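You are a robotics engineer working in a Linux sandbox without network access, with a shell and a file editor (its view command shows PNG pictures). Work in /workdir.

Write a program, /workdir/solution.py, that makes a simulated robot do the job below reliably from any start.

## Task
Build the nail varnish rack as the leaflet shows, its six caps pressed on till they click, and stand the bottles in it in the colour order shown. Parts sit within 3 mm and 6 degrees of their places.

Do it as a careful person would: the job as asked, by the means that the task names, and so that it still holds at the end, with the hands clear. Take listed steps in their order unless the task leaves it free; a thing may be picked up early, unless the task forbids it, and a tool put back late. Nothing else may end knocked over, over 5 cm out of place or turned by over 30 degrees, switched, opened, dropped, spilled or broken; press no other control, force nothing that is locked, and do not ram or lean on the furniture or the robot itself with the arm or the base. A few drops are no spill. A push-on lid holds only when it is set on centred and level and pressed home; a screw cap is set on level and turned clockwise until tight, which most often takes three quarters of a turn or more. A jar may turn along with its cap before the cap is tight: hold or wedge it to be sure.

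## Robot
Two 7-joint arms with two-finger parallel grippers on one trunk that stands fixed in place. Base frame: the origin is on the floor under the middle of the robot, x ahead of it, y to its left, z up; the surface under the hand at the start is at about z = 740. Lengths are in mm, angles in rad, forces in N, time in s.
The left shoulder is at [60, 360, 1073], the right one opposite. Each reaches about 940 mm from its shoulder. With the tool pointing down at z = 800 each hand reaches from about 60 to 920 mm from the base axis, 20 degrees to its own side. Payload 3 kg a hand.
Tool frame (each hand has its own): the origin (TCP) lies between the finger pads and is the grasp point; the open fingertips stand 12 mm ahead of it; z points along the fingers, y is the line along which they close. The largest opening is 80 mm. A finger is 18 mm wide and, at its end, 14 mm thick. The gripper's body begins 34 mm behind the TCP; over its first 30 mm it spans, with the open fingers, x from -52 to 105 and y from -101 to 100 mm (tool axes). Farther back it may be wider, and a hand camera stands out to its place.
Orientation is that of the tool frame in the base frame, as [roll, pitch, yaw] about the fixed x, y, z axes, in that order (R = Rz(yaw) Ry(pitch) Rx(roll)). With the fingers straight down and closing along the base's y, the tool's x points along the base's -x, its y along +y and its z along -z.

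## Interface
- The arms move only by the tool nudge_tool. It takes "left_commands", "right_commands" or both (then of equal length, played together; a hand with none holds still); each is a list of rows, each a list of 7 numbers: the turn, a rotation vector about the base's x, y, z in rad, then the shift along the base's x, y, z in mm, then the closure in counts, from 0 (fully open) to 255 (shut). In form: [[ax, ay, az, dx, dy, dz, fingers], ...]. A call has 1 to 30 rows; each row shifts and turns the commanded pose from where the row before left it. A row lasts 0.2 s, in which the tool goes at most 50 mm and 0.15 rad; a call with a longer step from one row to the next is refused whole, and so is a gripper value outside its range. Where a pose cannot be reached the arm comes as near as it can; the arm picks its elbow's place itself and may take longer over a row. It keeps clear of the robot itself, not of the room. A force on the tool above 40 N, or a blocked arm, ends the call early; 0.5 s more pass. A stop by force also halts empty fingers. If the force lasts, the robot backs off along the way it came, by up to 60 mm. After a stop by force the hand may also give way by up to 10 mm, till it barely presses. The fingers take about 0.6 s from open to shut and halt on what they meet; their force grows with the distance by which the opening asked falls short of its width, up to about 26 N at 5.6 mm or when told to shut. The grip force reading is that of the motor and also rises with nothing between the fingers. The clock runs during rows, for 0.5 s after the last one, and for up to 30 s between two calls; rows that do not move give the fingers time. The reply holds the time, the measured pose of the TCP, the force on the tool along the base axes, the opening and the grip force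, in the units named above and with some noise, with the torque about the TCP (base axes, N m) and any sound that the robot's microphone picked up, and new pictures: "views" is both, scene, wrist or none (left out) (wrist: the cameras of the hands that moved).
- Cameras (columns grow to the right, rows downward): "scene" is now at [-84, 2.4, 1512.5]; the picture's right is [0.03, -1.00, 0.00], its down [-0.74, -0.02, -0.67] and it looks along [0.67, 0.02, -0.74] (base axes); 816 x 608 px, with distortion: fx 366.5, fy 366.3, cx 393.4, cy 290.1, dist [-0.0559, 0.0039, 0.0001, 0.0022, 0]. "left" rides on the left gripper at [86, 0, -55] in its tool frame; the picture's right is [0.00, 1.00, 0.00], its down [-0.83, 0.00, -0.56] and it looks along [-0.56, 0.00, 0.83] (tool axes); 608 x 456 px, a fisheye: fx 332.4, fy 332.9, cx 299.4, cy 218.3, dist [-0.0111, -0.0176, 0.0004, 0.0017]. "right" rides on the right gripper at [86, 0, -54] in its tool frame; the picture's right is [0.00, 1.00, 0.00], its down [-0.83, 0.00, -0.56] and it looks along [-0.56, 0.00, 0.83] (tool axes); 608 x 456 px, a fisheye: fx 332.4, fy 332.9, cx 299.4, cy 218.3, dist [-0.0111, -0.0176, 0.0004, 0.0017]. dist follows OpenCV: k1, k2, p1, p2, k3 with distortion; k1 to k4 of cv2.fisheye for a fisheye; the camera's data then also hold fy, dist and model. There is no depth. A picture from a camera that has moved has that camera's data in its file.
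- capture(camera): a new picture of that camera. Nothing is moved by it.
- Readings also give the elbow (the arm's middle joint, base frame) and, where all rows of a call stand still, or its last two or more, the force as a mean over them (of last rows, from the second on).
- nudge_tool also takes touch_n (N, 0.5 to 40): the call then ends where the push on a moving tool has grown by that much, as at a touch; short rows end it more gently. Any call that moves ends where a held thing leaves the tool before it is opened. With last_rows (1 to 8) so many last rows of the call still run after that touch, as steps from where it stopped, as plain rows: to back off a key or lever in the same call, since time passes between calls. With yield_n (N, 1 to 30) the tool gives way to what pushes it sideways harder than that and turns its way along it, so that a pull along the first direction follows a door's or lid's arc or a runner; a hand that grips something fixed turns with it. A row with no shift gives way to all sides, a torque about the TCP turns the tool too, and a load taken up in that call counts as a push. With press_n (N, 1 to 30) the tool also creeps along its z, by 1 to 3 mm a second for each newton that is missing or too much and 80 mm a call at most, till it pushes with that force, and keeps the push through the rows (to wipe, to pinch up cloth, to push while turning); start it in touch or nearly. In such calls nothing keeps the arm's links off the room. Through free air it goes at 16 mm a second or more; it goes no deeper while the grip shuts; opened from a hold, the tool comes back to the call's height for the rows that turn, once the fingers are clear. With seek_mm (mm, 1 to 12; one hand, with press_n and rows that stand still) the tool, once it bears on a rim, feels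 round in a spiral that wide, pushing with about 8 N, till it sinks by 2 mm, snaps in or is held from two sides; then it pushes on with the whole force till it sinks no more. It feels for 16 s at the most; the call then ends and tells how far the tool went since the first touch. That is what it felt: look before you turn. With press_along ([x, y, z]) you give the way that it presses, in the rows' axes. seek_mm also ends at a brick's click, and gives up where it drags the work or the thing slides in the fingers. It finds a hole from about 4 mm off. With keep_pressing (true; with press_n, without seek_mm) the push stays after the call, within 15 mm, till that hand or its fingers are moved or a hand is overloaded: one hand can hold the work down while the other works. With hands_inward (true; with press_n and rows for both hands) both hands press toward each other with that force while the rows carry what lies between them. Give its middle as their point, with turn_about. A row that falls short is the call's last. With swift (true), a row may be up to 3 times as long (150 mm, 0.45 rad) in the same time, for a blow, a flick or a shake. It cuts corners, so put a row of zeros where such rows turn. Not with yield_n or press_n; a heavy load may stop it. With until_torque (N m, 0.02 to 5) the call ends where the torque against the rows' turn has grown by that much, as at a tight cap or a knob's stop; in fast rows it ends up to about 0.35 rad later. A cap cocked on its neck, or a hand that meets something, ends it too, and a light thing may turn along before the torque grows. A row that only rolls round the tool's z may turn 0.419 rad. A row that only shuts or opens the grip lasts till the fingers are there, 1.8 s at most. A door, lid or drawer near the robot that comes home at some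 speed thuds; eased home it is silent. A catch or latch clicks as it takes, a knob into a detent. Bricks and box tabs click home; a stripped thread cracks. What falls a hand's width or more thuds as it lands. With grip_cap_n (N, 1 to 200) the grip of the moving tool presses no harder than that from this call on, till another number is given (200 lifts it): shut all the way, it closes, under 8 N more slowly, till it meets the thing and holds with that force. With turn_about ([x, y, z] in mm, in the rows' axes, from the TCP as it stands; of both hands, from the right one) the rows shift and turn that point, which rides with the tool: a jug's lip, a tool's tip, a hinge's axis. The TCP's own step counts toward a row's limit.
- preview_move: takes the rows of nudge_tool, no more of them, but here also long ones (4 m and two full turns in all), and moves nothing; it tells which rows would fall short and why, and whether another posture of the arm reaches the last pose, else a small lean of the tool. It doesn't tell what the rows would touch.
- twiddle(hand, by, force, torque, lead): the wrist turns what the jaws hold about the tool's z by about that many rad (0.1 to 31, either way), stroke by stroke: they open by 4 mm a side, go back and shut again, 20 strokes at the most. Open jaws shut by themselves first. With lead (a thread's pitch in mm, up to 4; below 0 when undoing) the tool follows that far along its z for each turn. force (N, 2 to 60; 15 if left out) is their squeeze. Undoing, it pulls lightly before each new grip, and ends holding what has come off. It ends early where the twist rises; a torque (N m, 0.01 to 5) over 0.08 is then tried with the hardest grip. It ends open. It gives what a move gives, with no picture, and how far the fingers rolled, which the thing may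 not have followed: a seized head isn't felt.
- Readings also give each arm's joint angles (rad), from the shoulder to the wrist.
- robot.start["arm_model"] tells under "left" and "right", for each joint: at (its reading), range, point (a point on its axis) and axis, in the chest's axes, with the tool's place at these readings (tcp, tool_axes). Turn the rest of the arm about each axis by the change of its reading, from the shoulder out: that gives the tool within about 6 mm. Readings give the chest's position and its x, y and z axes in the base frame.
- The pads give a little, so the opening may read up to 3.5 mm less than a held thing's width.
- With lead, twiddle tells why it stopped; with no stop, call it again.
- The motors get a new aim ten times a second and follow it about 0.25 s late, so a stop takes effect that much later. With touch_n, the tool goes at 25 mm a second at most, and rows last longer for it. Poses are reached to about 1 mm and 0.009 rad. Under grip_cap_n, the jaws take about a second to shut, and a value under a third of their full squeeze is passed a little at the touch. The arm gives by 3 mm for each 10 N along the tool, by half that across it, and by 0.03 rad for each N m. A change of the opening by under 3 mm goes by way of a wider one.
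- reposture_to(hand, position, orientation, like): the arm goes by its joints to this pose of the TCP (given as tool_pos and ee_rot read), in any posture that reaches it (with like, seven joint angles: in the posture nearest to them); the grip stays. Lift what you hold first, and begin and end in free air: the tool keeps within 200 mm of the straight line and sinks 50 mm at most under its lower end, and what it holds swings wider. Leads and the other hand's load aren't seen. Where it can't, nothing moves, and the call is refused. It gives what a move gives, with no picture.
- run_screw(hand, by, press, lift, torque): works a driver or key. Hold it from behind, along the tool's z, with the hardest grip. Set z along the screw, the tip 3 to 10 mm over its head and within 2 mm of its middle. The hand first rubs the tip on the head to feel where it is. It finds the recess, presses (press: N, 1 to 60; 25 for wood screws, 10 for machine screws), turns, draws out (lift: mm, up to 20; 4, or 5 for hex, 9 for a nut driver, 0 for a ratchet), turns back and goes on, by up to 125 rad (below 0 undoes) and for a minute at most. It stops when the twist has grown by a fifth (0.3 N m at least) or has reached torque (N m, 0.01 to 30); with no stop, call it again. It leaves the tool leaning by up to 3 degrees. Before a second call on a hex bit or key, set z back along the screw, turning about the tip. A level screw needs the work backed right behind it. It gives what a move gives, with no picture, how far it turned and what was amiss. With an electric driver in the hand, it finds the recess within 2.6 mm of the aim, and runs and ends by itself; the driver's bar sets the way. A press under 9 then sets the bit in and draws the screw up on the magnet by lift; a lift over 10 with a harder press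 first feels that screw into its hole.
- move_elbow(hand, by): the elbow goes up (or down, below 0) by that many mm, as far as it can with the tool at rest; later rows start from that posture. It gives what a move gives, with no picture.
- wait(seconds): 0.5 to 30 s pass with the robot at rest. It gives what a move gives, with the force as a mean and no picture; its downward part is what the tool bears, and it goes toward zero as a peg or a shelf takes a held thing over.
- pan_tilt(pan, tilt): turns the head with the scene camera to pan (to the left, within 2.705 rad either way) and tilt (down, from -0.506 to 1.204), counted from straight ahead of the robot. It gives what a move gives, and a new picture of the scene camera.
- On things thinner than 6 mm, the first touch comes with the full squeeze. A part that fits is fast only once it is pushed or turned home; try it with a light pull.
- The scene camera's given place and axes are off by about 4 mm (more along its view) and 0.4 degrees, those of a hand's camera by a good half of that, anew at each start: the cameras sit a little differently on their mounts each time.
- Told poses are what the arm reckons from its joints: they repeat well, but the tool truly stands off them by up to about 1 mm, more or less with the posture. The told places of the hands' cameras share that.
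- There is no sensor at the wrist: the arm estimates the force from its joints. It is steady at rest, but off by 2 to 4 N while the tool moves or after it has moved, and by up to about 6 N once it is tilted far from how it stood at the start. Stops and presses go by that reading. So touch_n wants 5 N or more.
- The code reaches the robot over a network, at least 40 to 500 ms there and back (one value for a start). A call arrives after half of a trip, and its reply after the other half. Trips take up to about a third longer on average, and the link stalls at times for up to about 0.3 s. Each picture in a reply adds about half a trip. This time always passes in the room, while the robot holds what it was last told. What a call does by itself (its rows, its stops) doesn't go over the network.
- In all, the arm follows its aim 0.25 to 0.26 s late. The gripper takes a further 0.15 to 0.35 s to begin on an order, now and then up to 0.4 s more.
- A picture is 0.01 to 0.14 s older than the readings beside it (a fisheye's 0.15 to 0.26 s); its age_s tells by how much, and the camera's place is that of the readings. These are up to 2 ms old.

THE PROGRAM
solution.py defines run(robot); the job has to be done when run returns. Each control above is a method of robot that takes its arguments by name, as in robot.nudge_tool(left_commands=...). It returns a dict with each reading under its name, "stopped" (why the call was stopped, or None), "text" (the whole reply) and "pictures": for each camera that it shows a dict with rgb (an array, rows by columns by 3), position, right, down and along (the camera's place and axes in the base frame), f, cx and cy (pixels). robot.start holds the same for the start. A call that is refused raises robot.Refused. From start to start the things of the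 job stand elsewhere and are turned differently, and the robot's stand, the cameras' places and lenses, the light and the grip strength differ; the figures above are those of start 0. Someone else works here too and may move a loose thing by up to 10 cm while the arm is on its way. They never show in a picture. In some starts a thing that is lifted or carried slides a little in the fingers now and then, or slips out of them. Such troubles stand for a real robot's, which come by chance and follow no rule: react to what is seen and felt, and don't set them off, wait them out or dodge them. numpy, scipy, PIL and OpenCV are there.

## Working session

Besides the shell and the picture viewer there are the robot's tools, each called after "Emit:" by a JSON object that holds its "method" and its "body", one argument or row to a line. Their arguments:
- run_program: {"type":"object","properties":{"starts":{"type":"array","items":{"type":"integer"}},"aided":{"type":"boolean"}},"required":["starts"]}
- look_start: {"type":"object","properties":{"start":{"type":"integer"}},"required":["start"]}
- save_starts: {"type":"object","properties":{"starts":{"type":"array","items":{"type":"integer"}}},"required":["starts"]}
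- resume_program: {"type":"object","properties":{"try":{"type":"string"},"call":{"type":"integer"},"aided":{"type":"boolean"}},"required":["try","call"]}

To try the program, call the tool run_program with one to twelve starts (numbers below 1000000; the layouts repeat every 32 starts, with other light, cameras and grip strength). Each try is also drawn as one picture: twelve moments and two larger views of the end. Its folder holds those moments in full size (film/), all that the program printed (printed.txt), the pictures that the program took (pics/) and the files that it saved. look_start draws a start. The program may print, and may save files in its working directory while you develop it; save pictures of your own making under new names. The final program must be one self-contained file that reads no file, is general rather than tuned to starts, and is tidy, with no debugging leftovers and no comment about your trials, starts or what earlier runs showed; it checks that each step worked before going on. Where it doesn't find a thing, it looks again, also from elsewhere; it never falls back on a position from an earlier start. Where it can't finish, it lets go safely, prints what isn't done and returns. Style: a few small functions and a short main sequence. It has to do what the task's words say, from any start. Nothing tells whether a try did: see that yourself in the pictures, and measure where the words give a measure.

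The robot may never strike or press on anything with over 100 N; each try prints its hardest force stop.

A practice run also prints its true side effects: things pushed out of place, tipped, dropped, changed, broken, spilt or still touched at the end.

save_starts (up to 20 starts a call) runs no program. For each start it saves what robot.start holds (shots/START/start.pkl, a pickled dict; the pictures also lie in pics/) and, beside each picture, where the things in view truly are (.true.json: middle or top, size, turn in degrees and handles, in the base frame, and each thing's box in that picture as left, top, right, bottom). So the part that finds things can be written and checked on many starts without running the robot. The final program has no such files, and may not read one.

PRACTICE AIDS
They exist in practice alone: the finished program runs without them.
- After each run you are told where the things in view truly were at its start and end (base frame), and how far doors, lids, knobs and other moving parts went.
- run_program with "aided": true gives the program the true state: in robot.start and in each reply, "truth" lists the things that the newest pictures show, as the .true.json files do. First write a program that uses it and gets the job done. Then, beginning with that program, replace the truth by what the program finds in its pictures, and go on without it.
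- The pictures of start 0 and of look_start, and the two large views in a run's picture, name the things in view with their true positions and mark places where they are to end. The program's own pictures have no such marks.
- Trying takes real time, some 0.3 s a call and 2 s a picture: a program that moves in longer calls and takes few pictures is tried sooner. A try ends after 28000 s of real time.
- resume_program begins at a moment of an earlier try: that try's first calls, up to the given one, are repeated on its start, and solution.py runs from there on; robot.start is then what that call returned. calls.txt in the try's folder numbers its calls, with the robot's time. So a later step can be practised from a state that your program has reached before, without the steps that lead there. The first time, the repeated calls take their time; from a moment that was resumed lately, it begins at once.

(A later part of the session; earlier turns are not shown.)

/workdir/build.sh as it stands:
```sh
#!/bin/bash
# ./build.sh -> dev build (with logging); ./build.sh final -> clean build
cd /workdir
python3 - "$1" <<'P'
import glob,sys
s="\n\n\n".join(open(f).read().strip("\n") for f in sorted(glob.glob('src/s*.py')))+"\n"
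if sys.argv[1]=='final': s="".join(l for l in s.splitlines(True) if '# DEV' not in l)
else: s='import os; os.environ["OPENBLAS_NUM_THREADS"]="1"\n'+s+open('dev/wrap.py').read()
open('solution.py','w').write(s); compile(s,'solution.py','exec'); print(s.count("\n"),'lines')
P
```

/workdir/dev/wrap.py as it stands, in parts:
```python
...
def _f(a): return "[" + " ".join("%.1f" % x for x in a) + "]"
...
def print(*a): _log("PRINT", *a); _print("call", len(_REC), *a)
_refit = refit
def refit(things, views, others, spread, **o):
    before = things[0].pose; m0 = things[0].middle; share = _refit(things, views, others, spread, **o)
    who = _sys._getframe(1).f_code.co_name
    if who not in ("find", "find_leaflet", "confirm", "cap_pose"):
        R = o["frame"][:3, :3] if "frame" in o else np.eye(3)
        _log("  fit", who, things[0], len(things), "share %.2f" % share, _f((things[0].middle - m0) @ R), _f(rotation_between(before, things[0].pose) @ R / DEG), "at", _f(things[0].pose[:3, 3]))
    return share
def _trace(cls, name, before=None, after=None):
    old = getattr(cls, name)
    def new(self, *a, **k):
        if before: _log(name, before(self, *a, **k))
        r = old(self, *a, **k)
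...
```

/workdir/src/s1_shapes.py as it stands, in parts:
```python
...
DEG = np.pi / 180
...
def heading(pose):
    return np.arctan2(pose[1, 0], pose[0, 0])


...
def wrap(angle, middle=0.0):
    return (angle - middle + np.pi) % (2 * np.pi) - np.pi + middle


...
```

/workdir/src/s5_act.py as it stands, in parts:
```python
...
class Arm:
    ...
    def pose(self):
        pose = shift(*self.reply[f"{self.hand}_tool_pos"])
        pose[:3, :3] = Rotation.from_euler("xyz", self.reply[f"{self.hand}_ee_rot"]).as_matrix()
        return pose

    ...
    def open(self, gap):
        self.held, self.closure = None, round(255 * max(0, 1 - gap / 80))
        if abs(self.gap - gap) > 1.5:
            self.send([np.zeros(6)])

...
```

```bash
cd /workdir && cat src/s5_act.py
```

```text
# ---------------------------------------------------------------- moving

class Trouble(Exception):
    """A step didn't work."""


class Arm:
    def __init__(self, robot, hand):
        self.robot, self.hand, self.reply = robot, hand, robot.start
        self.mount, self.closure = None, 0
        self.held, self.hold, self.width = None, None, 0  # a thing, its pose in the tool frame and its width

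    @property
    def pose(self):
        pose = shift(*self.reply[f"{self.hand}_tool_pos"])
        pose[:3, :3] = Rotation.from_euler("xyz", self.reply[f"{self.hand}_ee_rot"]).as_matrix()
        return pose

    @property
    def gap(self):
        return self.reply[f"{self.hand}_finger_gap"]

    def send(self, steps, **options):
        """Plays steps (turn and shift); tells whether they all ran."""
        rows = [[*map(float, step), self.closure] for step in steps]
        for first in range(0, len(rows), 30):
            self.reply = self.robot.nudge_tool(**{f"{self.hand}_commands": rows[first:first + 30]}, **options)
            if self.held:
                self.held.pose = self.pose @ self.hold
                if self.gap < 0.6 * self.width:
                    thing, self.held = self.held, None
                    raise Trouble(f"the {thing} slipped out of the fingers")
            if self.reply["stopped"]:
                return False
        return True

    def move(self, *corners, step=45, **options):
        """Goes through poses, slowly on the way down. The arm sets its aim in whole millimetres."""
        steps, here = [], self.pose
        for corner in corners:
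            way = (corner - here)[:3, 3]
            for pose in sweep(self.hand, here, shift(*way.round() - way) @ corner, min(step, 25) if -way[2] > norm(way[:2]) else step):
                steps.append(np.r_[rotation_between(here, pose), (pose - here)[:3, 3]])
                here = pose
            steps += [np.zeros(6)] * int(norm(way) > 5)
        return self.send(steps, **options)

    def go(self, *corners, step=45):
        for _ in range(2):
            if not self.move(*corners, step=step):
                raise Trouble(f"the {self.hand} arm was stopped: {self.reply['stopped']}")
            corners = corners[-1:]
            if norm((corners[0] - self.pose)[:3, 3]) < 1.5:
                return

    def feel(self, pose, force=7):
        """Creeps toward a pose till something is touched; tells how far short it stopped."""
        self.move(pose, step=3, touch_n=force)
        return norm((pose - self.pose)[:3, 3])

    def open(self, gap):
        self.held, self.closure = None, round(255 * max(0, 1 - gap / 80))
        if abs(self.gap - gap) > 1.5:
            self.send([np.zeros(6)])

    def rise(self, height, step=25):
        self.move(shift(z=height) @ self.pose, step=step)

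    def look(self):
        picture = self.robot.capture(camera=self.hand)["pictures"][self.hand]
        hand = Thing("hand", pose=self.pose, shape=hand_shape(round(self.gap)))
        return View(picture, self.pose @ (MOUNT if self.mount is None else self.mount), hand)


# ---------------------------------------------------------------- the job

def leaflet_steps():
    """Each part's kind, colour and pose on the base, in the leaflet's order."""
    return ([("side", "", shift(0, y, PLATE)) for y in SLOTS]
            + [("shelf", "", shift(x, 0, PLATE + z)) for x, z in STEPS]
            + [("cap", "gold", shift(x, y, PLATE + z + SHELF_TOP)) for x, z in STEPS for y in SLOTS]
            + [("bottle", colour, shift(x, y, PLATE + z + WELL_FLOOR)) for (x, z), row in zip(STEPS, ROWS) for y, colour in zip(WELLS, row)])


DEPTHS = {"side": SLOT_TOP - PLATE, "shelf": PIN, "cap": PIN - SHELF_TOP, "bottle": SHELF_TOP - WELL_FLOOR}  # of the joints
LOOKOUTS = ((-250, 380, 15), (-250, 130, 15), (28, 130, 0), (28, 380, 0))  # from the mat's middle: ahead, aside, tilt


class Bench:
    """The two arms and what is known about the table."""

    def __init__(self, robot):
        self.robot, self.arms = robot, {hand: Arm(robot, hand) for hand in HANDS}
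        self.mat = self.leaflet = self.base = None
        self.room, self.things = [], []

    @property
    def rack(self):
        return [thing for thing in self.things if thing.seat is not None]

    @property
    def loose(self):
        return [thing for thing in self.things if thing.seat is None]

    def terrain(self, without=(), extra=()):
        return Terrain(self.room + world_hulls([thing for thing in self.things if thing not in without] + list(extra)))

    def finished_rack(self):
        return [Thing(kind, colour, self.base.pose @ seat) for kind, colour, seat in leaflet_steps()]

    # ---- getting about

    def travel(self, arm, goal):
        for other in self.arms.values():
            if other is not arm:
                self.park(other)
        self.fly(arm, goal)

    def fly(self, arm, goal):
        load = carry(arm.hold, np.r_[arm.held.shape.corners, arm.held.shape.edges[:, :3]]) if arm.held else np.zeros((0, 3))
        arm.go(*route(self.terrain([arm.held]), arm.hand, arm.pose, goal, arm.gap, load), step=35 if arm.held else 48)

    def park(self, arm):
        rest = shift(380, SHOULDERS[arm.hand][1], 1080) @ DOWN
        if norm((rest - arm.pose)[:3, 3]) > 20:
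            self.fly(arm, rest)
            if abs(arm.reply[f"{arm.hand}_joint angles"][2]) > 0.5:
                arm.reply = self.robot.reposture_to(hand=arm.hand, position=rest[:3, 3].tolist(), orientation=[np.pi, 0, np.pi],
                                                    like=[0, -0.7, 0, 2.7, 0, 1.15, 0])

    # ---- looking

    def tour(self):
        """Pictures of the whole table from both hands."""
        views = []
        for arm, side in zip(self.arms.values(), (1, -1)):
            for x, y, tilt in LOOKOUTS:
                self.travel(arm, shift(*carry(self.mat.pose, np.array([x, side * y, 250]))) @ turn(y=tilt * DEG) @ DOWN)
                arm.open(80)
                views.append(arm.look())
            if arm.mount is None:
                arm.mount = camera_mount(views[-len(LOOKOUTS):])
                for view in views[-len(LOOKOUTS):]:
                    view.pose = view.hand.pose @ arm.mount
        return views

    def survey(self):
        """Looks the table over, keeps what is still where it was and searches for the rest."""
        if not self.mat:
            for arm in self.arms.values():
                self.park(arm)
            self.mat = find_mat([View(self.robot.capture(camera="scene")["pictures"]["scene"])])
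        views = self.tour()
        if not self.leaflet:
            self.mat = find_mat(views) or self.mat
            self.leaflet = find_leaflet([views[2], views[3], views[6]], self.mat)
        if self.base and not self.confirm(self.rack, views):
            self.things = self.loose
        self.things = self.rack + [thing for thing in self.loose if self.confirm([thing], views)]
        search = Search(views, [self.leaflet, *self.things], self.mat.pose[:2, 3] - (400, 640), self.mat.pose[:2, 3] + (350, 600))
        wanted = collections.Counter([("base", "")] + [step[:2] for step in leaflet_steps()])
        wanted -= collections.Counter((thing.kind, thing.colour) for thing in self.things)
        for kind, colour in sorted(wanted, key=lambda key: -SHAPES[key[0]].radius):
            self.things += search.find(kind, colour, wanted[kind, colour], self.mat)
        self.room = self.room or room_hulls(self.mat, self.leaflet, [thing for thing in self.things if thing.kind == "side"])
        if not self.rack:
            self.base = next(thing for thing in self.things if thing.kind == "base")
            self.base.seat, self.base.pose = np.eye(4), self.base.pose @ turn(z=np.pi * (self.base.pose[0, 0] < 0))

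    def confirm(self, things, views):
        views = nearest_views(views, things[0])
        things[0].views = views
        return refit(things, views, self.things, slack(self.mat, things[0], 2, 2)) > 0.4

    def examine(self, arm, thing):
        """Finds a thing's exact pose from close by."""
        thing.views = [arm.look(), *thing.views[:2]]
        refit([thing], thing.views, self.things, slack(self.mat, thing, 2, 3))
        if refit([thing], thing.views[:1], self.things, (2, 2, 0.1, 0.05, 0.05, 2)) < 0.4:
            raise Trouble(f"the {thing} isn't where it was")

    # ---- handling

    def pick(self, arm, thing, transfer):
        """Takes hold of a thing; tells whether the grasp was still free after a closer look."""
        terrain, tool = self.terrain([thing]), thing.pose @ transfer.grasp
        height = max(55, 15 - self.terrain().hand_room(arm.hand, tool[None], 80)[2, 0])
        self.travel(arm, shift(z=height) @ tool)
        arm.open(80)
        self.examine(arm, thing)
        tool = thing.pose @ transfer.grasp
        if terrain.hand_room(arm.hand, tool[None], transfer.width + PLAY)[0, 0] < -1:
            return False
        thing.failed.append(tool)
        arm.open(transfer.width + PLAY)
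        arm.go(shift(z=height) @ tool)
        if arm.feel(tool) > 3:
            raise Trouble(f"the fingers met something on the way to the {thing}")
        arm.open(0)
        if not -3.5 < arm.gap - transfer.width < 2.5:
            raise Trouble(f"the fingers missed the {thing}")
        thing.failed.pop()
        miss = inv(arm.pose) @ tool
        arm.hold = shift(miss[0, 3], 0, miss[2, 3]) @ turn(y=miss[0, 2]) @ inv(transfer.grasp)
        arm.held, arm.width, thing.views = thing, transfer.width, []
        return True

    def aim(self, arm, target, height, on_rack):
        """Brings the held thing over its target, going by pictures of both; gives the target as it was seen."""
        thing, seat = arm.held, inv(self.base.pose) @ target
        self.travel(arm, shift(z=height) @ target @ inv(arm.hold))
        for _ in range(4):
            views = [arm.look()]
            if refit([thing], views, self.things, (2, 0.2, 2, 0.3, 4, 0.3), frame=arm.pose) < 0.3:
                raise Trouble(f"the {thing} has shifted in the fingers")
            arm.hold = inv(arm.pose) @ thing.pose
            if on_rack:
                if refit(self.rack, views, self.things, (2, 2, 0.3, 0.02, 0.02, 1), frame=shift(*target[:3, 3])) < 0.35:
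                    raise Trouble("the rack isn't where it was")
                target = self.base.pose @ seat
            error = shift(z=height) @ target @ inv(thing.pose)
            far = norm(carry(error, thing.middle) - thing.middle) > 4 or norm(rotation_between(np.eye(4), error)) > 4 * DEG
            arm.go(error @ arm.pose)
            if not far:
                break
        return target

    def lower(self, arm, target, deeper=1.5):
        """Lowers the held thing straight onto its target; tells how far above it the thing stopped."""
        way = (target - arm.held.pose)[:3, 3]
        if abs(way[:2]).max() > 0.55:
            arm.move(shift(*way[:2]) @ arm.pose)
        arm.feel(shift(z=way[2] - deeper) @ arm.pose, 6)
        return arm.held.pose[2, 3] - target[2, 3]

    def insert(self, arm, target):
        thing, seat = arm.held, inv(self.base.pose) @ target
        for attempt in range(3):
            target = self.aim(arm, self.base.pose @ seat, DEPTHS[thing.kind] + 15, True)
            if self.lower(arm, target) > 4 and attempt:
                arm.send([np.zeros(6)] * 2, press_n=8, seek_mm=3, press_along=[0, 0, -1])
            if thing.pose[2, 3] - target[2, 3] < 4:
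                return self.click(arm) if thing.kind == "cap" else None
            arm.rise(15, 8)
        raise Trouble(f"the {thing} won't go in")

    def click(self, arm):
        for _ in range(10):
            if "snap" in arm.reply["text"]:
                return
            if arm.reply[f"{arm.hand}_contact_force"][2] > 24:
                break
            arm.send([(0, 0, 0, 0, 0, -2)])
        raise Trouble("the cap didn't click")

    def let_go(self, arm):
        arm.open(arm.gap + PLAY)
        arm.rise(60, 15)

    def transfer(self, thing, transfer, seat=None):
        """One pick and place, into a seat on the rack or onto the table."""
        arm = self.arms[transfer.hand]
        if not self.pick(arm, thing, transfer):
            return
        arm.rise(15, 8)
        if seat is None:
            self.lower(arm, self.aim(arm, transfer.target, 20, False), 0.5)
        else:
            self.insert(arm, transfer.target)
        self.let_go(arm)
        if seat is None:
            thing.pose = settled(self.mat, thing)
            return self.examine(arm, thing)
        target = self.base.pose @ seat
        target = target @ turn(z=round(heading(inv(target) @ thing.pose) / (2 * np.pi) * SYMMETRY[thing.kind]) * 2 * np.pi / SYMMETRY[thing.kind])
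        thing.pose, views = target, [arm.look()]
        refit([thing, *self.rack], views, self.things, (1.5, 1.5, 0.3, 0.02, 0.02, 1))
        target = thing.pose
        share = refit([thing], views, self.things, (1, 1, 1, 1, 1, 1))
        if share < 0.3 or norm((thing.pose - target)[:3, 3]) > 3 or norm(rotation_between(thing.pose, target)) > 6 * DEG:
            raise Trouble(f"the {thing} doesn't sit right")
        thing.seat, thing.pose = inv(self.base.pose) @ target, target

    # ---- deciding

    def spots(self, thing, keep_free=()):
        radius = {"shelf": 100, "side": 70, "bottle": 40, "cap": 15}[thing.kind]
        return list(self.terrain([thing], [*self.finished_rack(), *keep_free]).free_spots(self.mat, radius, 3))

    def way(self, thing, goals):
        terrain = self.terrain([thing])
        direct = plan(terrain, thing, goals)
        if direct and direct.cost < HANDLING + 3:
            return direct
        return plan(terrain, thing, goals, relay_poses(thing.kind, self.spots(thing), thing.pose[2, 2] > 0.8))

    def set_aside(self, thing, keep_free=()):
        """Takes a thing one step toward standing on a free spot; tells whether there was a way."""
        transfer = self.way(thing, relay_poses(thing.kind, self.spots(thing, keep_free), True))
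        if transfer:
            self.transfer(thing, transfer)
        return bool(transfer)

    def free_hemmed_in(self):
        """Moves out what the hands wouldn't get at beside the finished rack."""
        terrain = Terrain(self.room + world_hulls([self.base, *self.finished_rack()]))
        for thing in self.loose:
            if thing.kind != "side" and grasp_costs(terrain, thing.kind, levelled(thing))[0].min() > 1.5 + grasp_costs(Terrain(self.room), thing.kind, levelled(thing))[0].min():
                self.set_aside(thing)

    def advance(self, kind, colour, seat):
        """Does the next pick and place that filling a seat needs."""
        goal = self.base.pose @ seat
        parts = [thing for thing in self.loose if (thing.kind, thing.colour) == (kind, colour)]
        if not parts:
            raise Trouble(f"no {Thing(kind, colour)} is in sight")
        ways = [(transfer, thing) for thing in parts if (transfer := plan(self.terrain([thing]), thing, [goal])) and transfer.cost < HANDLING + 3]
        ways = ways or [(transfer, thing) for thing in parts if (transfer := self.way(thing, [goal]))]
        if ways:
            transfer, thing = min(ways, key=lambda way: way[0].cost)
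            return self.transfer(thing, transfer, seat if transfer.final else None)
        crowded = [parts[0].middle, goal[:3, 3]]
        for other in sorted(self.loose, key=lambda other: norm(crowded - other.middle, axis=1).min())[:5]:
            if other is not parts[0] and self.set_aside(other):
                return
        raise Trouble(f"there is no way to the {parts[0]}")

    def filled(self, seat):
        return any(norm((thing.seat - seat)[:3, 3]) < 1 for thing in self.rack)

    def recover(self):
        """Puts down what is held, gets the hands clear and looks the table over."""
        for arm in self.arms.values():
            if arm.held:
                arm.rise(15, 8)
                spot = self.spots(arm.held)[0]
                lowest = carry(arm.held.pose, arm.held.shape.corners)[:, 2].min()
                down = shift(*(spot[:2, 3] - arm.held.middle[:2]), spot[2, 3] - lowest) @ arm.pose
                self.travel(arm, shift(z=40) @ down)
                arm.feel(shift(z=-15) @ down, 6)
            if arm.pose[2, 3] < 960:
                self.let_go(arm)
        self.survey()


def run(robot):
    bench = Bench(robot)
    bench.survey()
    troubles = 0
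    for index, (kind, colour, seat) in enumerate(leaflet_steps()):
        for _ in range(12):
            if bench.filled(seat):
                break
            try:
                if index < 3:
                    bench.free_hemmed_in()
                bench.advance(kind, colour, seat)
            except Trouble as trouble:
                print("TROUBLE", trouble)
                troubles += 1
                if troubles > 3:
                    return
                bench.recover()
    for arm in bench.arms.values():
        bench.park(arm)
```

```bash
cd /workdir && cat dev/dv.py dev/pics.py dev/fake.py tab.py; ls runs runs/009_start84 | head -70; sed -n 70,95p runs/009_start84/calls.txt | cut -c1-260
```

```text
import os; os.environ["OPENBLAS_NUM_THREADS"]="1"
import glob,pickle,sys,time,json
sys.path.insert(0,'/workdir'); sys.path.insert(0,'/workdir/dev')
for f in sorted(glob.glob('/workdir/src/s*.py')): exec(compile(open(f).read(),f,'exec'))
from cam0 import tile,save,grid as gridlines,Cam
from tab import truth
np.set_printoptions(precision=2,suppress=True,linewidth=170)
def toolpose(reply,h):
    T=shift(*reply[h+'_tool_pos']); T[:3,:3]=Rotation.from_euler('xyz',reply[h+'_ee_rot']).as_matrix(); return T
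def vec(T): return np.r_[T[:3,3],Rotation.from_matrix(T[:3,:3]).as_rotvec()/DEG]
def overlay(view,things,others=(),k=2,crop=None,gamma=.7):
    im=cv2.resize((255*(view.rgb/255.)**gamma).astype(np.uint8),None,fx=k,fy=k,interpolation=cv2.INTER_CUBIC)
    P,_=view.outline(things,others)
    for u in view.pixels(P): cv2.circle(im,tuple(((u+.5)*k).astype(int).tolist()),0 if k<3 else 1,(0,255,0),-1)
    if crop:
        m=(view.pixels(things[0].middle)*k).astype(int); c=int(crop*k); im=np.pad(im,((c,c),(c,c),(0,0))); m=np.clip(m,0,[608*k,456*k]).astype(int); im=im[m[1]:m[1]+2*c,m[0]:m[0]+2*c]
    return im[::-1,::-1] if view.fisheye else im
def oldviews(run):
    V={h:[] for h in HANDS}
    for s in pickle.load(open(f'runs/{run}/shots.pkl','rb')):
        if s['model']!='fisheye': continue
        h=s['hand']; T=toolpose(s['reply'],h); V[h].append(View(s,T@MOUNT,Thing('hand',pose=T,shape=hand_shape(80))))
    for h in HANDS:
        M=camera_mount(V[h])
        for v in V[h]: v.pose=v.hand.pose@M
    return V['left']+V['right']
def compare(t,T):
    c=[q for q in T if t.kind in q['name'] and (t.kind!='bottle' or t.colour in q['name'])]
    if not c: return ''
    q=min(c,key=lambda q:norm(q['centre']-t.middle)); d=t.middle-q['centre']
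    if t.kind=='cap' and norm(d)>12: return 'at %s'%t.middle.round()
    tilt=np.arccos(np.clip(t.pose[2,2],-1,1))/DEG
    dy='' if t.colour else ' yaw%+.1f'%((heading(t.pose)/DEG-q['yaw']-90+90)%180-90 if t.kind!='side' else (heading(t.pose)/DEG-q['yaw']-90+180)%360-180)
    return '%s%s tilt%+.0f'%(d.round(1),dy,tilt-q['tilt'])+(' !!!!' if norm(d)>4 or abs(tilt-q['tilt'])>6 else '')
# usage: [K=scale] pics.py RUN a-b c [RUN2 d-e ...] : pictures of these calls (numbered as in calls.txt / log.txt)
import sys,glob,cv2,os; sys.path.insert(0,'/workdir/dev')
from cam0 import tile
ims=[]; k=float(os.environ.get('K',.6))
for rng in sys.argv[1:]:
  if 'start' in rng:
    calls=[int(l.split()[0]) for l in open(f'/workdir/runs/{rng}/calls.txt') if 'capture' in l]
    files=sorted(glob.glob(f'/workdir/runs/{rng}/pics/*.png'),key=lambda f:int(os.path.basename(f).split('_')[0]))[3:]; continue
  a,b=(list(map(int,rng.split('-')))*2)[:2]
  for c,f in zip(calls,files):
    if a<=c<=b:
        im=cv2.imread(f); im=cv2.resize(im[::-1,::-1] if 'scene' not in f else im,(int(608*k),int(456*k)),interpolation=cv2.INTER_AREA); im=(255*(im/255.)**.75).astype('uint8'); cv2.putText(im,str(c),(30,14),0,.5,(0,0,255)); ims.append(im)
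cv2.imwrite('/workdir/pics/a.png',tile(ims,min(len(ims),int(2.7/k))))
# dry run of planning with a perfect kinematic robot and known things
exec(open('solution.py').read()); import pickle,sys,time
class Fake:
    replay=1
    class Refused(Exception): pass
    def __init__(s): s.T={'left':shift(602,285,1072)@DOWN,'right':shift(642,-189,1018)@DOWN}; s.g={h:80 for h in HANDS}; s.t=0; s.start=s.reply()
    def reply(s):
        r={'stopped':None,'text':'time snap'}
        for h in HANDS: r.update({h+'_tool_pos':s.T[h][:3,3].copy(),h+'_ee_rot':Rotation.from_matrix(s.T[h][:3,:3]).as_euler('xyz'),h+'_finger_gap':s.g[h],h+'_joint angles':[0]*7,h+'_contact_force':[0,0,0]})
        return r
    def nudge_tool(s,left_commands=None,right_commands=None,**k):
        h='left' if left_commands else 'right'; s.t+=.8
        for r in left_commands or right_commands:
            assert norm(r[:3])<=.15 and norm(r[3:6])<=50,r
            s.T[h][:3,:3]=turn(*r[:3])[:3,:3]@s.T[h][:3,:3]; s.T[h][:3,3]+=r[3:6]; s.g[h]=80*(1-r[6]/255) if r[6]<255 else W[0]; s.t+=.2
        return s.reply()
W=[0]; _p=Bench.pick
def pick(s,a,t,tr): W[0]=tr.width; return _p(s,a,t,tr)
Bench.pick=pick; Arm.look=lambda s:None; refit=lambda *a,**k:.9
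def survey(s):
    _BENCH.append(s); th=[Thing(k,c,p) for k,c,p in pickle.load(open(sys.argv[1],'rb'))]
    s.mat,s.leaflet,s.base=th[:3]; s.things=th[2:]; s.base.seat=np.eye(4); s.base.pose=s.base.pose@turn(z=np.pi*(s.base.pose[0,0]<0))
    s.room=room_hulls(s.mat,s.leaflet,[t for t in th if t.kind=='side'])
Bench.survey=survey
R=Fake(); run(R); _print("\n".join(l for l in _LOG if ' lower' not in l),R.t)
import json,glob,pickle
def truth(s):
    out={}
    for c in ['scene','left','right']:
        for t in json.load(open(f'shots/{s}/pics/000_{c}.true.json'))['things']:
            out[(t['name'],tuple(t['centre']))]=t
    return list(out.values())
if __name__=='__main__':
  for s in range(32):
    T=truth(s)
    print('==',s,end=' ')
    for key in ['base','side','shelf','cap']:
        print(key,' '.join('(%d,%d,%d y%d%s)'%(*t['centre'],t['yaw'],' T%d'%t['tilt'] if t['tilt'] else '') for t in T if key in t['name']),end=' | ')
    print('tilted',[(t['name'][:4],t['centre'],t['tilt']) for t in T if 'bottle' in t['name'] and t['tilt']], 'nb',sum('bottle' in t['name'] for t in T),[t['name'] for t in T if not any(k in t['name'] for k in ['base','side','shelf','cap','bottle'])])
  print({(t['name'],tuple(t['size'])) for s in range(32) for t in truth(s)})
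runs:
002_start1
004_start0
005_start0
006_start0
007_start0
008_start33
008_start38
008_start40
008_start42
008_start45
008_start50
008_start55
008_start57
009_start64
009_start73
009_start75
009_start84

runs/009_start84:
calls.txt
film
film.png
pics
printed.txt
solution.py
70 150.3 s nudge_tool
71 152.2 s nudge_tool
72 152.3 s capture
73 159.6 s nudge_tool
74 163.3 s nudge_tool
75 164.3 s nudge_tool
76 164.4 s capture
77 166.1 s nudge_tool
78 166.9 s nudge_tool
79 167.8 s nudge_tool
80 172.4 s nudge_tool
81 174.1 s nudge_tool
82 175.4 s nudge_tool
83 179.3 s nudge_tool
84 179.5 s capture
85 180.6 s nudge_tool
86 184.3 s nudge_tool
87 186.1 s nudge_tool
88 187.9 s nudge_tool
89 188.0 s capture
90 189.6 s nudge_tool
91 191.5 s nudge_tool
92 195.6 s nudge_tool
93 196.8 s nudge_tool
94 197.0 s capture
95 199.6 s nudge_tool
```

```bash
cd /workdir && python3 - <<'P'
import pickle,json
s=pickle.load(open('runs/008_start33/shots.pkl','rb'))
r=s[2]['reply']; print(r.keys()); t=r.get('truth'); print(type(t)); print(t if not isinstance(t,list) else t[:3])
P
head -c 900 shots/9/pics/000_scene.true.json; cat last.sh; nproc; free -g
```

```text
dict_keys(['stopped', 'text', 'time', 'left_tool_pos', 'left_ee_rot', 'left_contact_force', 'left_mean force', 'left_wrist_torque', 'left_finger_gap', 'left_grasp_force', 'left_joint angles', 'left_elbow', 'right_tool_pos', 'right_ee_rot', 'right_contact_force', 'right_mean force', 'right_wrist_torque', 'right_finger_gap', 'right_grasp_force', 'right_joint angles', 'right_elbow', "left joints allow a turn about the tool's z of", "right joints allow a turn about the tool's z of", 'chest position', 'chest axes', 'head pan, tilt'])
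<class 'NoneType'>
None
{"time_s": 0.0, "things": [{"name": "rack base", "centre": [688.0, 125.0, 757.0], "size": [216.0, 160.0, 23.0], "yaw": -90.0, "tilt": 0, "foot_top_z": [746.0, 769.0], "box": [343, 248, 423, 296]}, {"name": "stepped rack side", "centre": [688.0, -28.0, 798.0], "size": [10.0, 138.0, 104.0], "yaw": -90.0, "tilt": 0, "foot_top_z": [746.0, 850.0], "box": [433, 239, 441, 295]}, {"name": "stepped rack side", "centre": [688.0, -74.0, 798.0], "size": [10.0, 138.0, 104.0], "yaw": -90.0, "tilt": 0, "foot_top_z": [746.0, 850.0], "box": [450, 241, 457, 296]}, {"name": "rack shelf", "centre": [415.0, 398.0, 746.0], "size": [206.0, 44.0, 13.0], "yaw": -87.0, "tilt": 0, "foot_top_z": [740.0, 753.0], "box": [221, 329, 305, 350]}, {"name": "red varnish bottle", "centre": [413.0, 108.0, 778.0], "size": [30.0, 30.0, 76.0], "yaw": 19.0, "tilt": 0, "foot_top_z": [740.0, 816.0], "box": [370, 332, 383, 358]}, {d=$(ls -d /workdir/runs/* | tail -1); date; echo $d; cut -c1-${1:-400} $d/printed.txt | sed 's/ *$//'
2
               total        used        free      shared  buff/cache   available
Mem:               3           0           3           0           0           3
Swap:              0           0           0
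```

```bash
cd /workdir && python3 - <<'P'
s=open('dev/wrap.py').read()
s=s.replace('''_refit = refit
''','''_refit = refit
def _truth():
    for _, _, r in _REC[::-1][:1]:
        t = r.get("truth")
        if t: return t["things"] if isinstance(t, dict) else t
    return []
def _err(t):
    c = [q for q in _truth() if t.kind in q["name"] and (t.kind != "bottle" or t.colour in q["name"])]
    if not c: return ""
    q = min(c, key=lambda q: norm(q["centre"] - t.middle))
    return "ERR %s tilt %.0f/%.0f%s" % (_f(t.middle - q["centre"]), np.arccos(np.clip(t.pose[2, 2], -1, 1)) / DEG, q["tilt"], "" if t.colour else " yaw %+.1f" % ((heading(t.pose) / DEG - q["yaw"]) % 180 - 90))
''')
s=s.replace('''"at", _f(things[0].pose[:3, 3]))''','''"at", _f(things[0].pose[:3, 3]), _err(things[0]))''')
open('dev/wrap.py','w').write(s)
s=open('src/s5_act.py').read()
s=s.replace("if troubles > 3:","if troubles > 5:")
open('src/s5_act.py','w').write(s)
P
./build.sh
```

```text
1202 lines
```

Emit:
{"method": "run_program", "body": {
  "starts": [84,70,74,87],
  "aided": true
}}

```text
start 84: the program ran to its end; ended at 1313 s after 744 calls; force stops 0; side effects: none; picture: runs/010_start84/film.png
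truly, at the start (base frame, mm): rack base middle [688.0, -75.0, 757.0], turned -90.0 degrees; stepped rack side middle [688.0, -228.0, 798.0], turned -90.0 degrees; stepped rack side middle [688.0, -274.0, 798.0], turned -90.0 degrees; rack shelf middle [475.0, 32.0, 751.0], turned -45.0 degrees; red varnish bottle middle [472.0, -266.0, 778.0], turned -168.0 degrees; orange varnish bottle middle [922.0, -344.0, 778.0], turned -107.0 degrees; yellow varnish bottle middle [569.0, -273.0, 784.0], turned 156.0 degrees; rack shelf middle [638.0, 185.0, 752.0], turned -90.0 degrees; green varnish bottle middle [872.0, -374.0, 755.0], turned -88.0 degrees; teal varnish bottle middle [704.0, -450.0, 784.0], turned -168.0 degrees; blue varnish bottle middle [791.0, -314.0, 784.0], turned 18.0 degrees; rack shelf middle [720.0, 185.0, 752.0], turned -90.0 degrees; purple varnish bottle middle [491.0, -165.0, 778.0], turned -131.0 degrees; pink varnish bottle middle [771.0, -392.0, 784.0], turned -47.0 degrees; white varnish bottle middle [945.0, -164.0, 778.0], turned -78.0 degrees; gold end cap middle [755.0, 321.0, 747.0], turned -14.0 degrees
truly, at the end (base frame, mm): rack base middle [688.0, -75.0, 757.0], turned -90.0 degrees; stepped rack side middle [689.0, -163.0, 808.0], turned -90.0 degrees; stepped rack side middle [689.0, 13.0, 808.0], turned -90.0 degrees; rack shelf middle [642.0, -75.0, 788.0], turned -90.0 degrees; red varnish bottle middle [642.0, -26.0, 824.0], turned -153.0 degrees; orange varnish bottle middle [641.0, -75.0, 824.0], turned -77.0 degrees; yellow varnish bottle middle [642.0, -123.0, 824.0], turned -174.0 degrees; rack shelf middle [666.0, 173.0, 752.0], turned -89.0 degrees; green varnish bottle middle [688.0, -26.0, 794.0], turned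 160.0 degrees; teal varnish bottle middle [704.0, -450.0, 784.0], turned -168.0 degrees; blue varnish bottle middle [791.0, -314.0, 784.0], turned 18.0 degrees; rack shelf middle [720.0, 185.0, 752.0], turned -90.0 degrees; purple varnish bottle middle [491.0, -165.0, 778.0], turned -131.0 degrees; pink varnish bottle middle [771.0, -392.0, 784.0], turned -47.0 degrees; white varnish bottle middle [945.0, -164.0, 778.0], turned -78.0 degrees; gold end cap middle [643.0, 13.0, 802.0], turned 61.0 degrees
call 90 TROUBLE the shelf isn't where it was
call 666 TROUBLE the green bottle doesn't sit right
call 689 TROUBLE no green bottle is in sight
call 707 TROUBLE no green bottle is in sight
call 726 TROUBLE no green bottle is in sight
call 744 TROUBLE no green bottle is in sight
seated 12 calls 744 real 1725 cpu 184

start 70: the program ran to its end; ended at 738 s after 412 calls; force stops 0; side effects: none; picture: runs/010_start70/film.png
truly, at the start (base frame, mm): rack base middle [662.0, 28.0, 757.0], turned 125.0 degrees; stepped rack side middle [688.0, -128.0, 798.0], turned -90.0 degrees; stepped rack side middle [688.0, -174.0, 798.0], turned -90.0 degrees; rack shelf middle [556.0, 285.0, 752.0], turned -90.0 degrees; red varnish bottle middle [476.0, -41.0, 778.0], turned -95.0 degrees; orange varnish bottle middle [856.0, -153.0, 778.0], turned -97.0 degrees; yellow varnish bottle middle [755.0, -223.0, 784.0], turned -158.0 degrees; rack shelf middle [393.0, 143.0, 746.0], turned -62.0 degrees; green varnish bottle middle [845.0, 36.0, 778.0], turned -51.0 degrees; teal varnish bottle middle [709.0, -311.0, 784.0], turned -58.0 degrees; blue varnish bottle middle [795.0, -280.0, 784.0], turned 100.0 degrees; rack shelf middle [720.0, 285.0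, 752.0], turned -90.0 degrees; purple varnish bottle middle [792.0, -435.0, 755.0], turned 4.0 degrees; pink varnish bottle middle [694.0, -483.0, 778.0], turned -59.0 degrees; white varnish bottle middle [443.0, -193.0, 778.0], turned -7.0 degrees; gold end cap middle [826.0, 270.0, 750.0], turned 171.0 degrees
truly, at the end (base frame, mm): rack base middle [662.0, 28.0, 757.0], turned 125.0 degrees; stepped rack side middle [712.0, -45.0, 808.0], turned -55.0 degrees; stepped rack side middle [612.0, 100.0, 808.0], turned -55.0 degrees; rack shelf middle [624.0, 1.0, 788.0], turned -55.0 degrees; red varnish bottle middle [596.0, 42.0, 824.0], turned -74.0 degrees; orange varnish bottle middle [625.0, 1.0, 824.0], turned -18.0 degrees; yellow varnish bottle middle [651.0, -37.0, 824.0], turned 177.0 degrees; rack shelf middle [700.0, 54.0, 844.0], turned -55.0 degrees; green varnish bottle middle [634.0, 67.0, 852.0], turned -102.0 degrees; teal varnish bottle middle [661.0, 28.0, 852.0], turned -69.0 degrees; blue varnish bottle middle [689.0, -11.0, 852.0], turned 89.0 degrees; rack shelf middle [662.0, 28.0, 816.0], turned -55.0 degrees; purple varnish bottle middle [673.0, 93.0, 880.0], turned 97.0 degrees; pink varnish bottle middle [700.0, 55.0, 880.0], turned -54.0 degrees; white varnish bottle middle [726.0, 15.0, 880.0], turned 43.0 degrees; gold end cap middle [750.0, -19.0, 858.0], turned 154.0 degrees
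call 31 TROUBLE the green bottle has shifted in the fingers
seated 20 calls 412 real 1068 cpu 84

start 74: the program ran to its end; ended at 672 s after 351 calls; force stops 0; side effects: none; picture: runs/010_start74/film.png
truly, at the start (base frame, mm): rack base middle [688.0, 25.0, 757.0], turned -90.0 degrees; stepped rack side middle [688.0, -128.0, 798.0], turned -90.0 degrees; stepped rack side middle [688.0, -174.0, 798.0], turned -90.0 degrees; rack shelf middle [521.0, 108.0, 752.0], turned -113.0 degrees; red varnish bottle middle [897.0, -44.0, 778.0], turned 52.0 degrees; orange varnish bottle middle [793.0, -307.0, 784.0], turned 60.0 degrees; yellow varnish bottle middle [456.0, -110.0, 778.0], turned -177.0 degrees; rack shelf middle [607.0, 374.0, 752.0], turned -110.0 degrees; green varnish bottle middle [800.0, -364.0, 784.0], turned 127.0 degrees; teal varnish bottle middle [710.0, -445.0, 778.0], turned 154.0 degrees; blue varnish bottle middle [883.0, -107.0, 778.0], turned 21.0 degrees; rack shelf middle [720.0, 285.0, 752.0], turned -90.0 degrees; purple varnish bottle middle [671.0, -217.0, 784.0], turned 12.0 degrees; pink varnish bottle middle [563.0, -148.0, 784.0], turned 87.0 degrees; white varnish bottle middle [397.0, -179.0, 778.0], turned 9.0 degrees; gold end cap middle [729.0, 421.0, 748.0], turned -8.0 degrees
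truly, at the end (base frame, mm): rack base middle [688.0, 25.0, 757.0], turned -90.0 degrees; stepped rack side middle [689.0, -63.0, 808.0], turned -90.0 degrees; stepped rack side middle [689.0, 112.0, 808.0], turned -90.0 degrees; rack shelf middle [643.0, 25.0, 789.0], turned -90.0 degrees; red varnish bottle middle [389.0, 209.0, 778.0], turned -142.0 degrees; orange varnish bottle middle [793.0, -307.0, 784.0], turned 60.0 degrees; yellow varnish bottle middle [456.0, -110.0, 778.0], turned -177.0 degrees; rack shelf middle [689.0, 25.0, 817.0], turned 90.0 degrees; green varnish bottle middle [800.0, -364.0, 784.0], turned 127.0 degrees; teal varnish bottle middle [710.0, -445.0, 778.0], turned 154.0 degrees; blue varnish bottle middle [883.0, -107.0, 778.0], turned 21.0 degrees; rack shelf middle [735.0, 25.0, 845.0], turned -90.0 degrees; purple varnish bottle middle [671.0, -217.0, 784.0], turned 12.0 degrees; pink varnish bottle middle [563.0, -148.0, 784.0], turned 87.0 degrees; white varnish bottle middle [397.0, -179.0, 778.0], turned 9.0 degrees; gold end cap middle [477.0, 20.0, 748.0], turned 76.0 degrees
call 232 TROUBLE the gold cap won't go in
call 259 TROUBLE the gold cap isn't where it was
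call 283 TROUBLE the gold cap isn't where it was
call 307 TROUBLE the gold cap isn't where it was
call 329 TROUBLE the gold cap isn't where it was
call 351 TROUBLE the gold cap isn't where it was
seated 9 calls 351 real 945 cpu 97

start 87: the program ran to its end; ended at 846 s after 410 calls; force stops 0; side effects: none; picture: runs/010_start87/film.png
truly, at the start (base frame, mm): rack base middle [688.0, -75.0, 757.0], turned -90.0 degrees; stepped rack side middle [688.0, -228.0, 798.0], turned -90.0 degrees; stepped rack side middle [688.0, -274.0, 798.0], turned -90.0 degrees; rack shelf middle [464.0, 176.0, 750.0], turned 9.0 degrees; red varnish bottle middle [888.0, -177.0, 755.0], turned -88.0 degrees; orange varnish bottle middle [635.0, -463.0, 784.0], turned -132.0 degrees; yellow varnish bottle middle [665.0, -532.0, 778.0], turned 126.0 degrees; rack shelf middle [619.0, 186.0, 752.0], turned 95.0 degrees; green varnish bottle middle [445.0, -114.0, 755.0], turned -97.0 degrees; teal varnish bottle middle [798.0, -352.0, 784.0], turned 52.0 degrees; blue varnish bottle middle [466.0, -285.0, 778.0], turned 155.0 degrees; rack shelf middle [720.0, 185.0, 752.0], turned -90.0 degrees; purple varnish bottle middle [403.0, -80.0, 778.0], turned -102.0 degrees; pink varnish bottle middle [893.0, -241.0, 755.0], turned -91.0 degrees; white varnish bottle middle [547.0, -248.0, 784.0], turned -105.0 degrees; gold end cap middle [780.0, 258.0, 753.0], turned 49.0 degrees
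truly, at the end (base frame, mm): rack base middle [689.0, -75.0, 757.0], turned -90.0 degrees; stepped rack side middle [690.0, -163.0, 808.0], turned -90.0 degrees; stepped rack side middle [689.0, 13.0, 808.0], turned -90.0 degrees; rack shelf middle [643.0, -76.0, 788.0], turned -90.0 degrees; red varnish bottle middle [447.0, 28.0, 755.0], turned -48.0 degrees; orange varnish bottle middle [636.0, -463.0, 784.0], turned -132.0 degrees; yellow varnish bottle middle [665.0, -532.0, 778.0], turned 126.0 degrees; rack shelf middle [690.0, -76.0, 816.0], turned 90.0 degrees; green varnish bottle middle [445.0, -114.0, 755.0], turned -97.0 degrees; teal varnish bottle middle [798.0, -352.0, 784.0], turned 52.0 degrees; blue varnish bottle middle [466.0, -285.0, 778.0], turned 155.0 degrees; rack shelf middle [736.0, -75.0, 844.0], turned -90.0 degrees; purple varnish bottle middle [403.0, -80.0, 778.0], turned -102.0 degrees; pink varnish bottle middle [337.0, -230.0, 755.0], turned 135.0 degrees; white varnish bottle middle [547.0, -248.0, 784.0], turned -105.0 degrees; gold end cap middle [735.0, 13.0, 858.0], turned 34.0 degrees
call 213 TROUBLE the gold cap isn't where it was
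call 304 TROUBLE the gold cap won't go in
call 339 TROUBLE the gold cap slipped out of the fingers
call 364 TROUBLE the gold cap isn't where it was
call 387 TROUBLE the gold cap isn't where it was
call 410 TROUBLE the gold cap isn't where it was
seated 10 calls 410 real 1170 cpu 90
```

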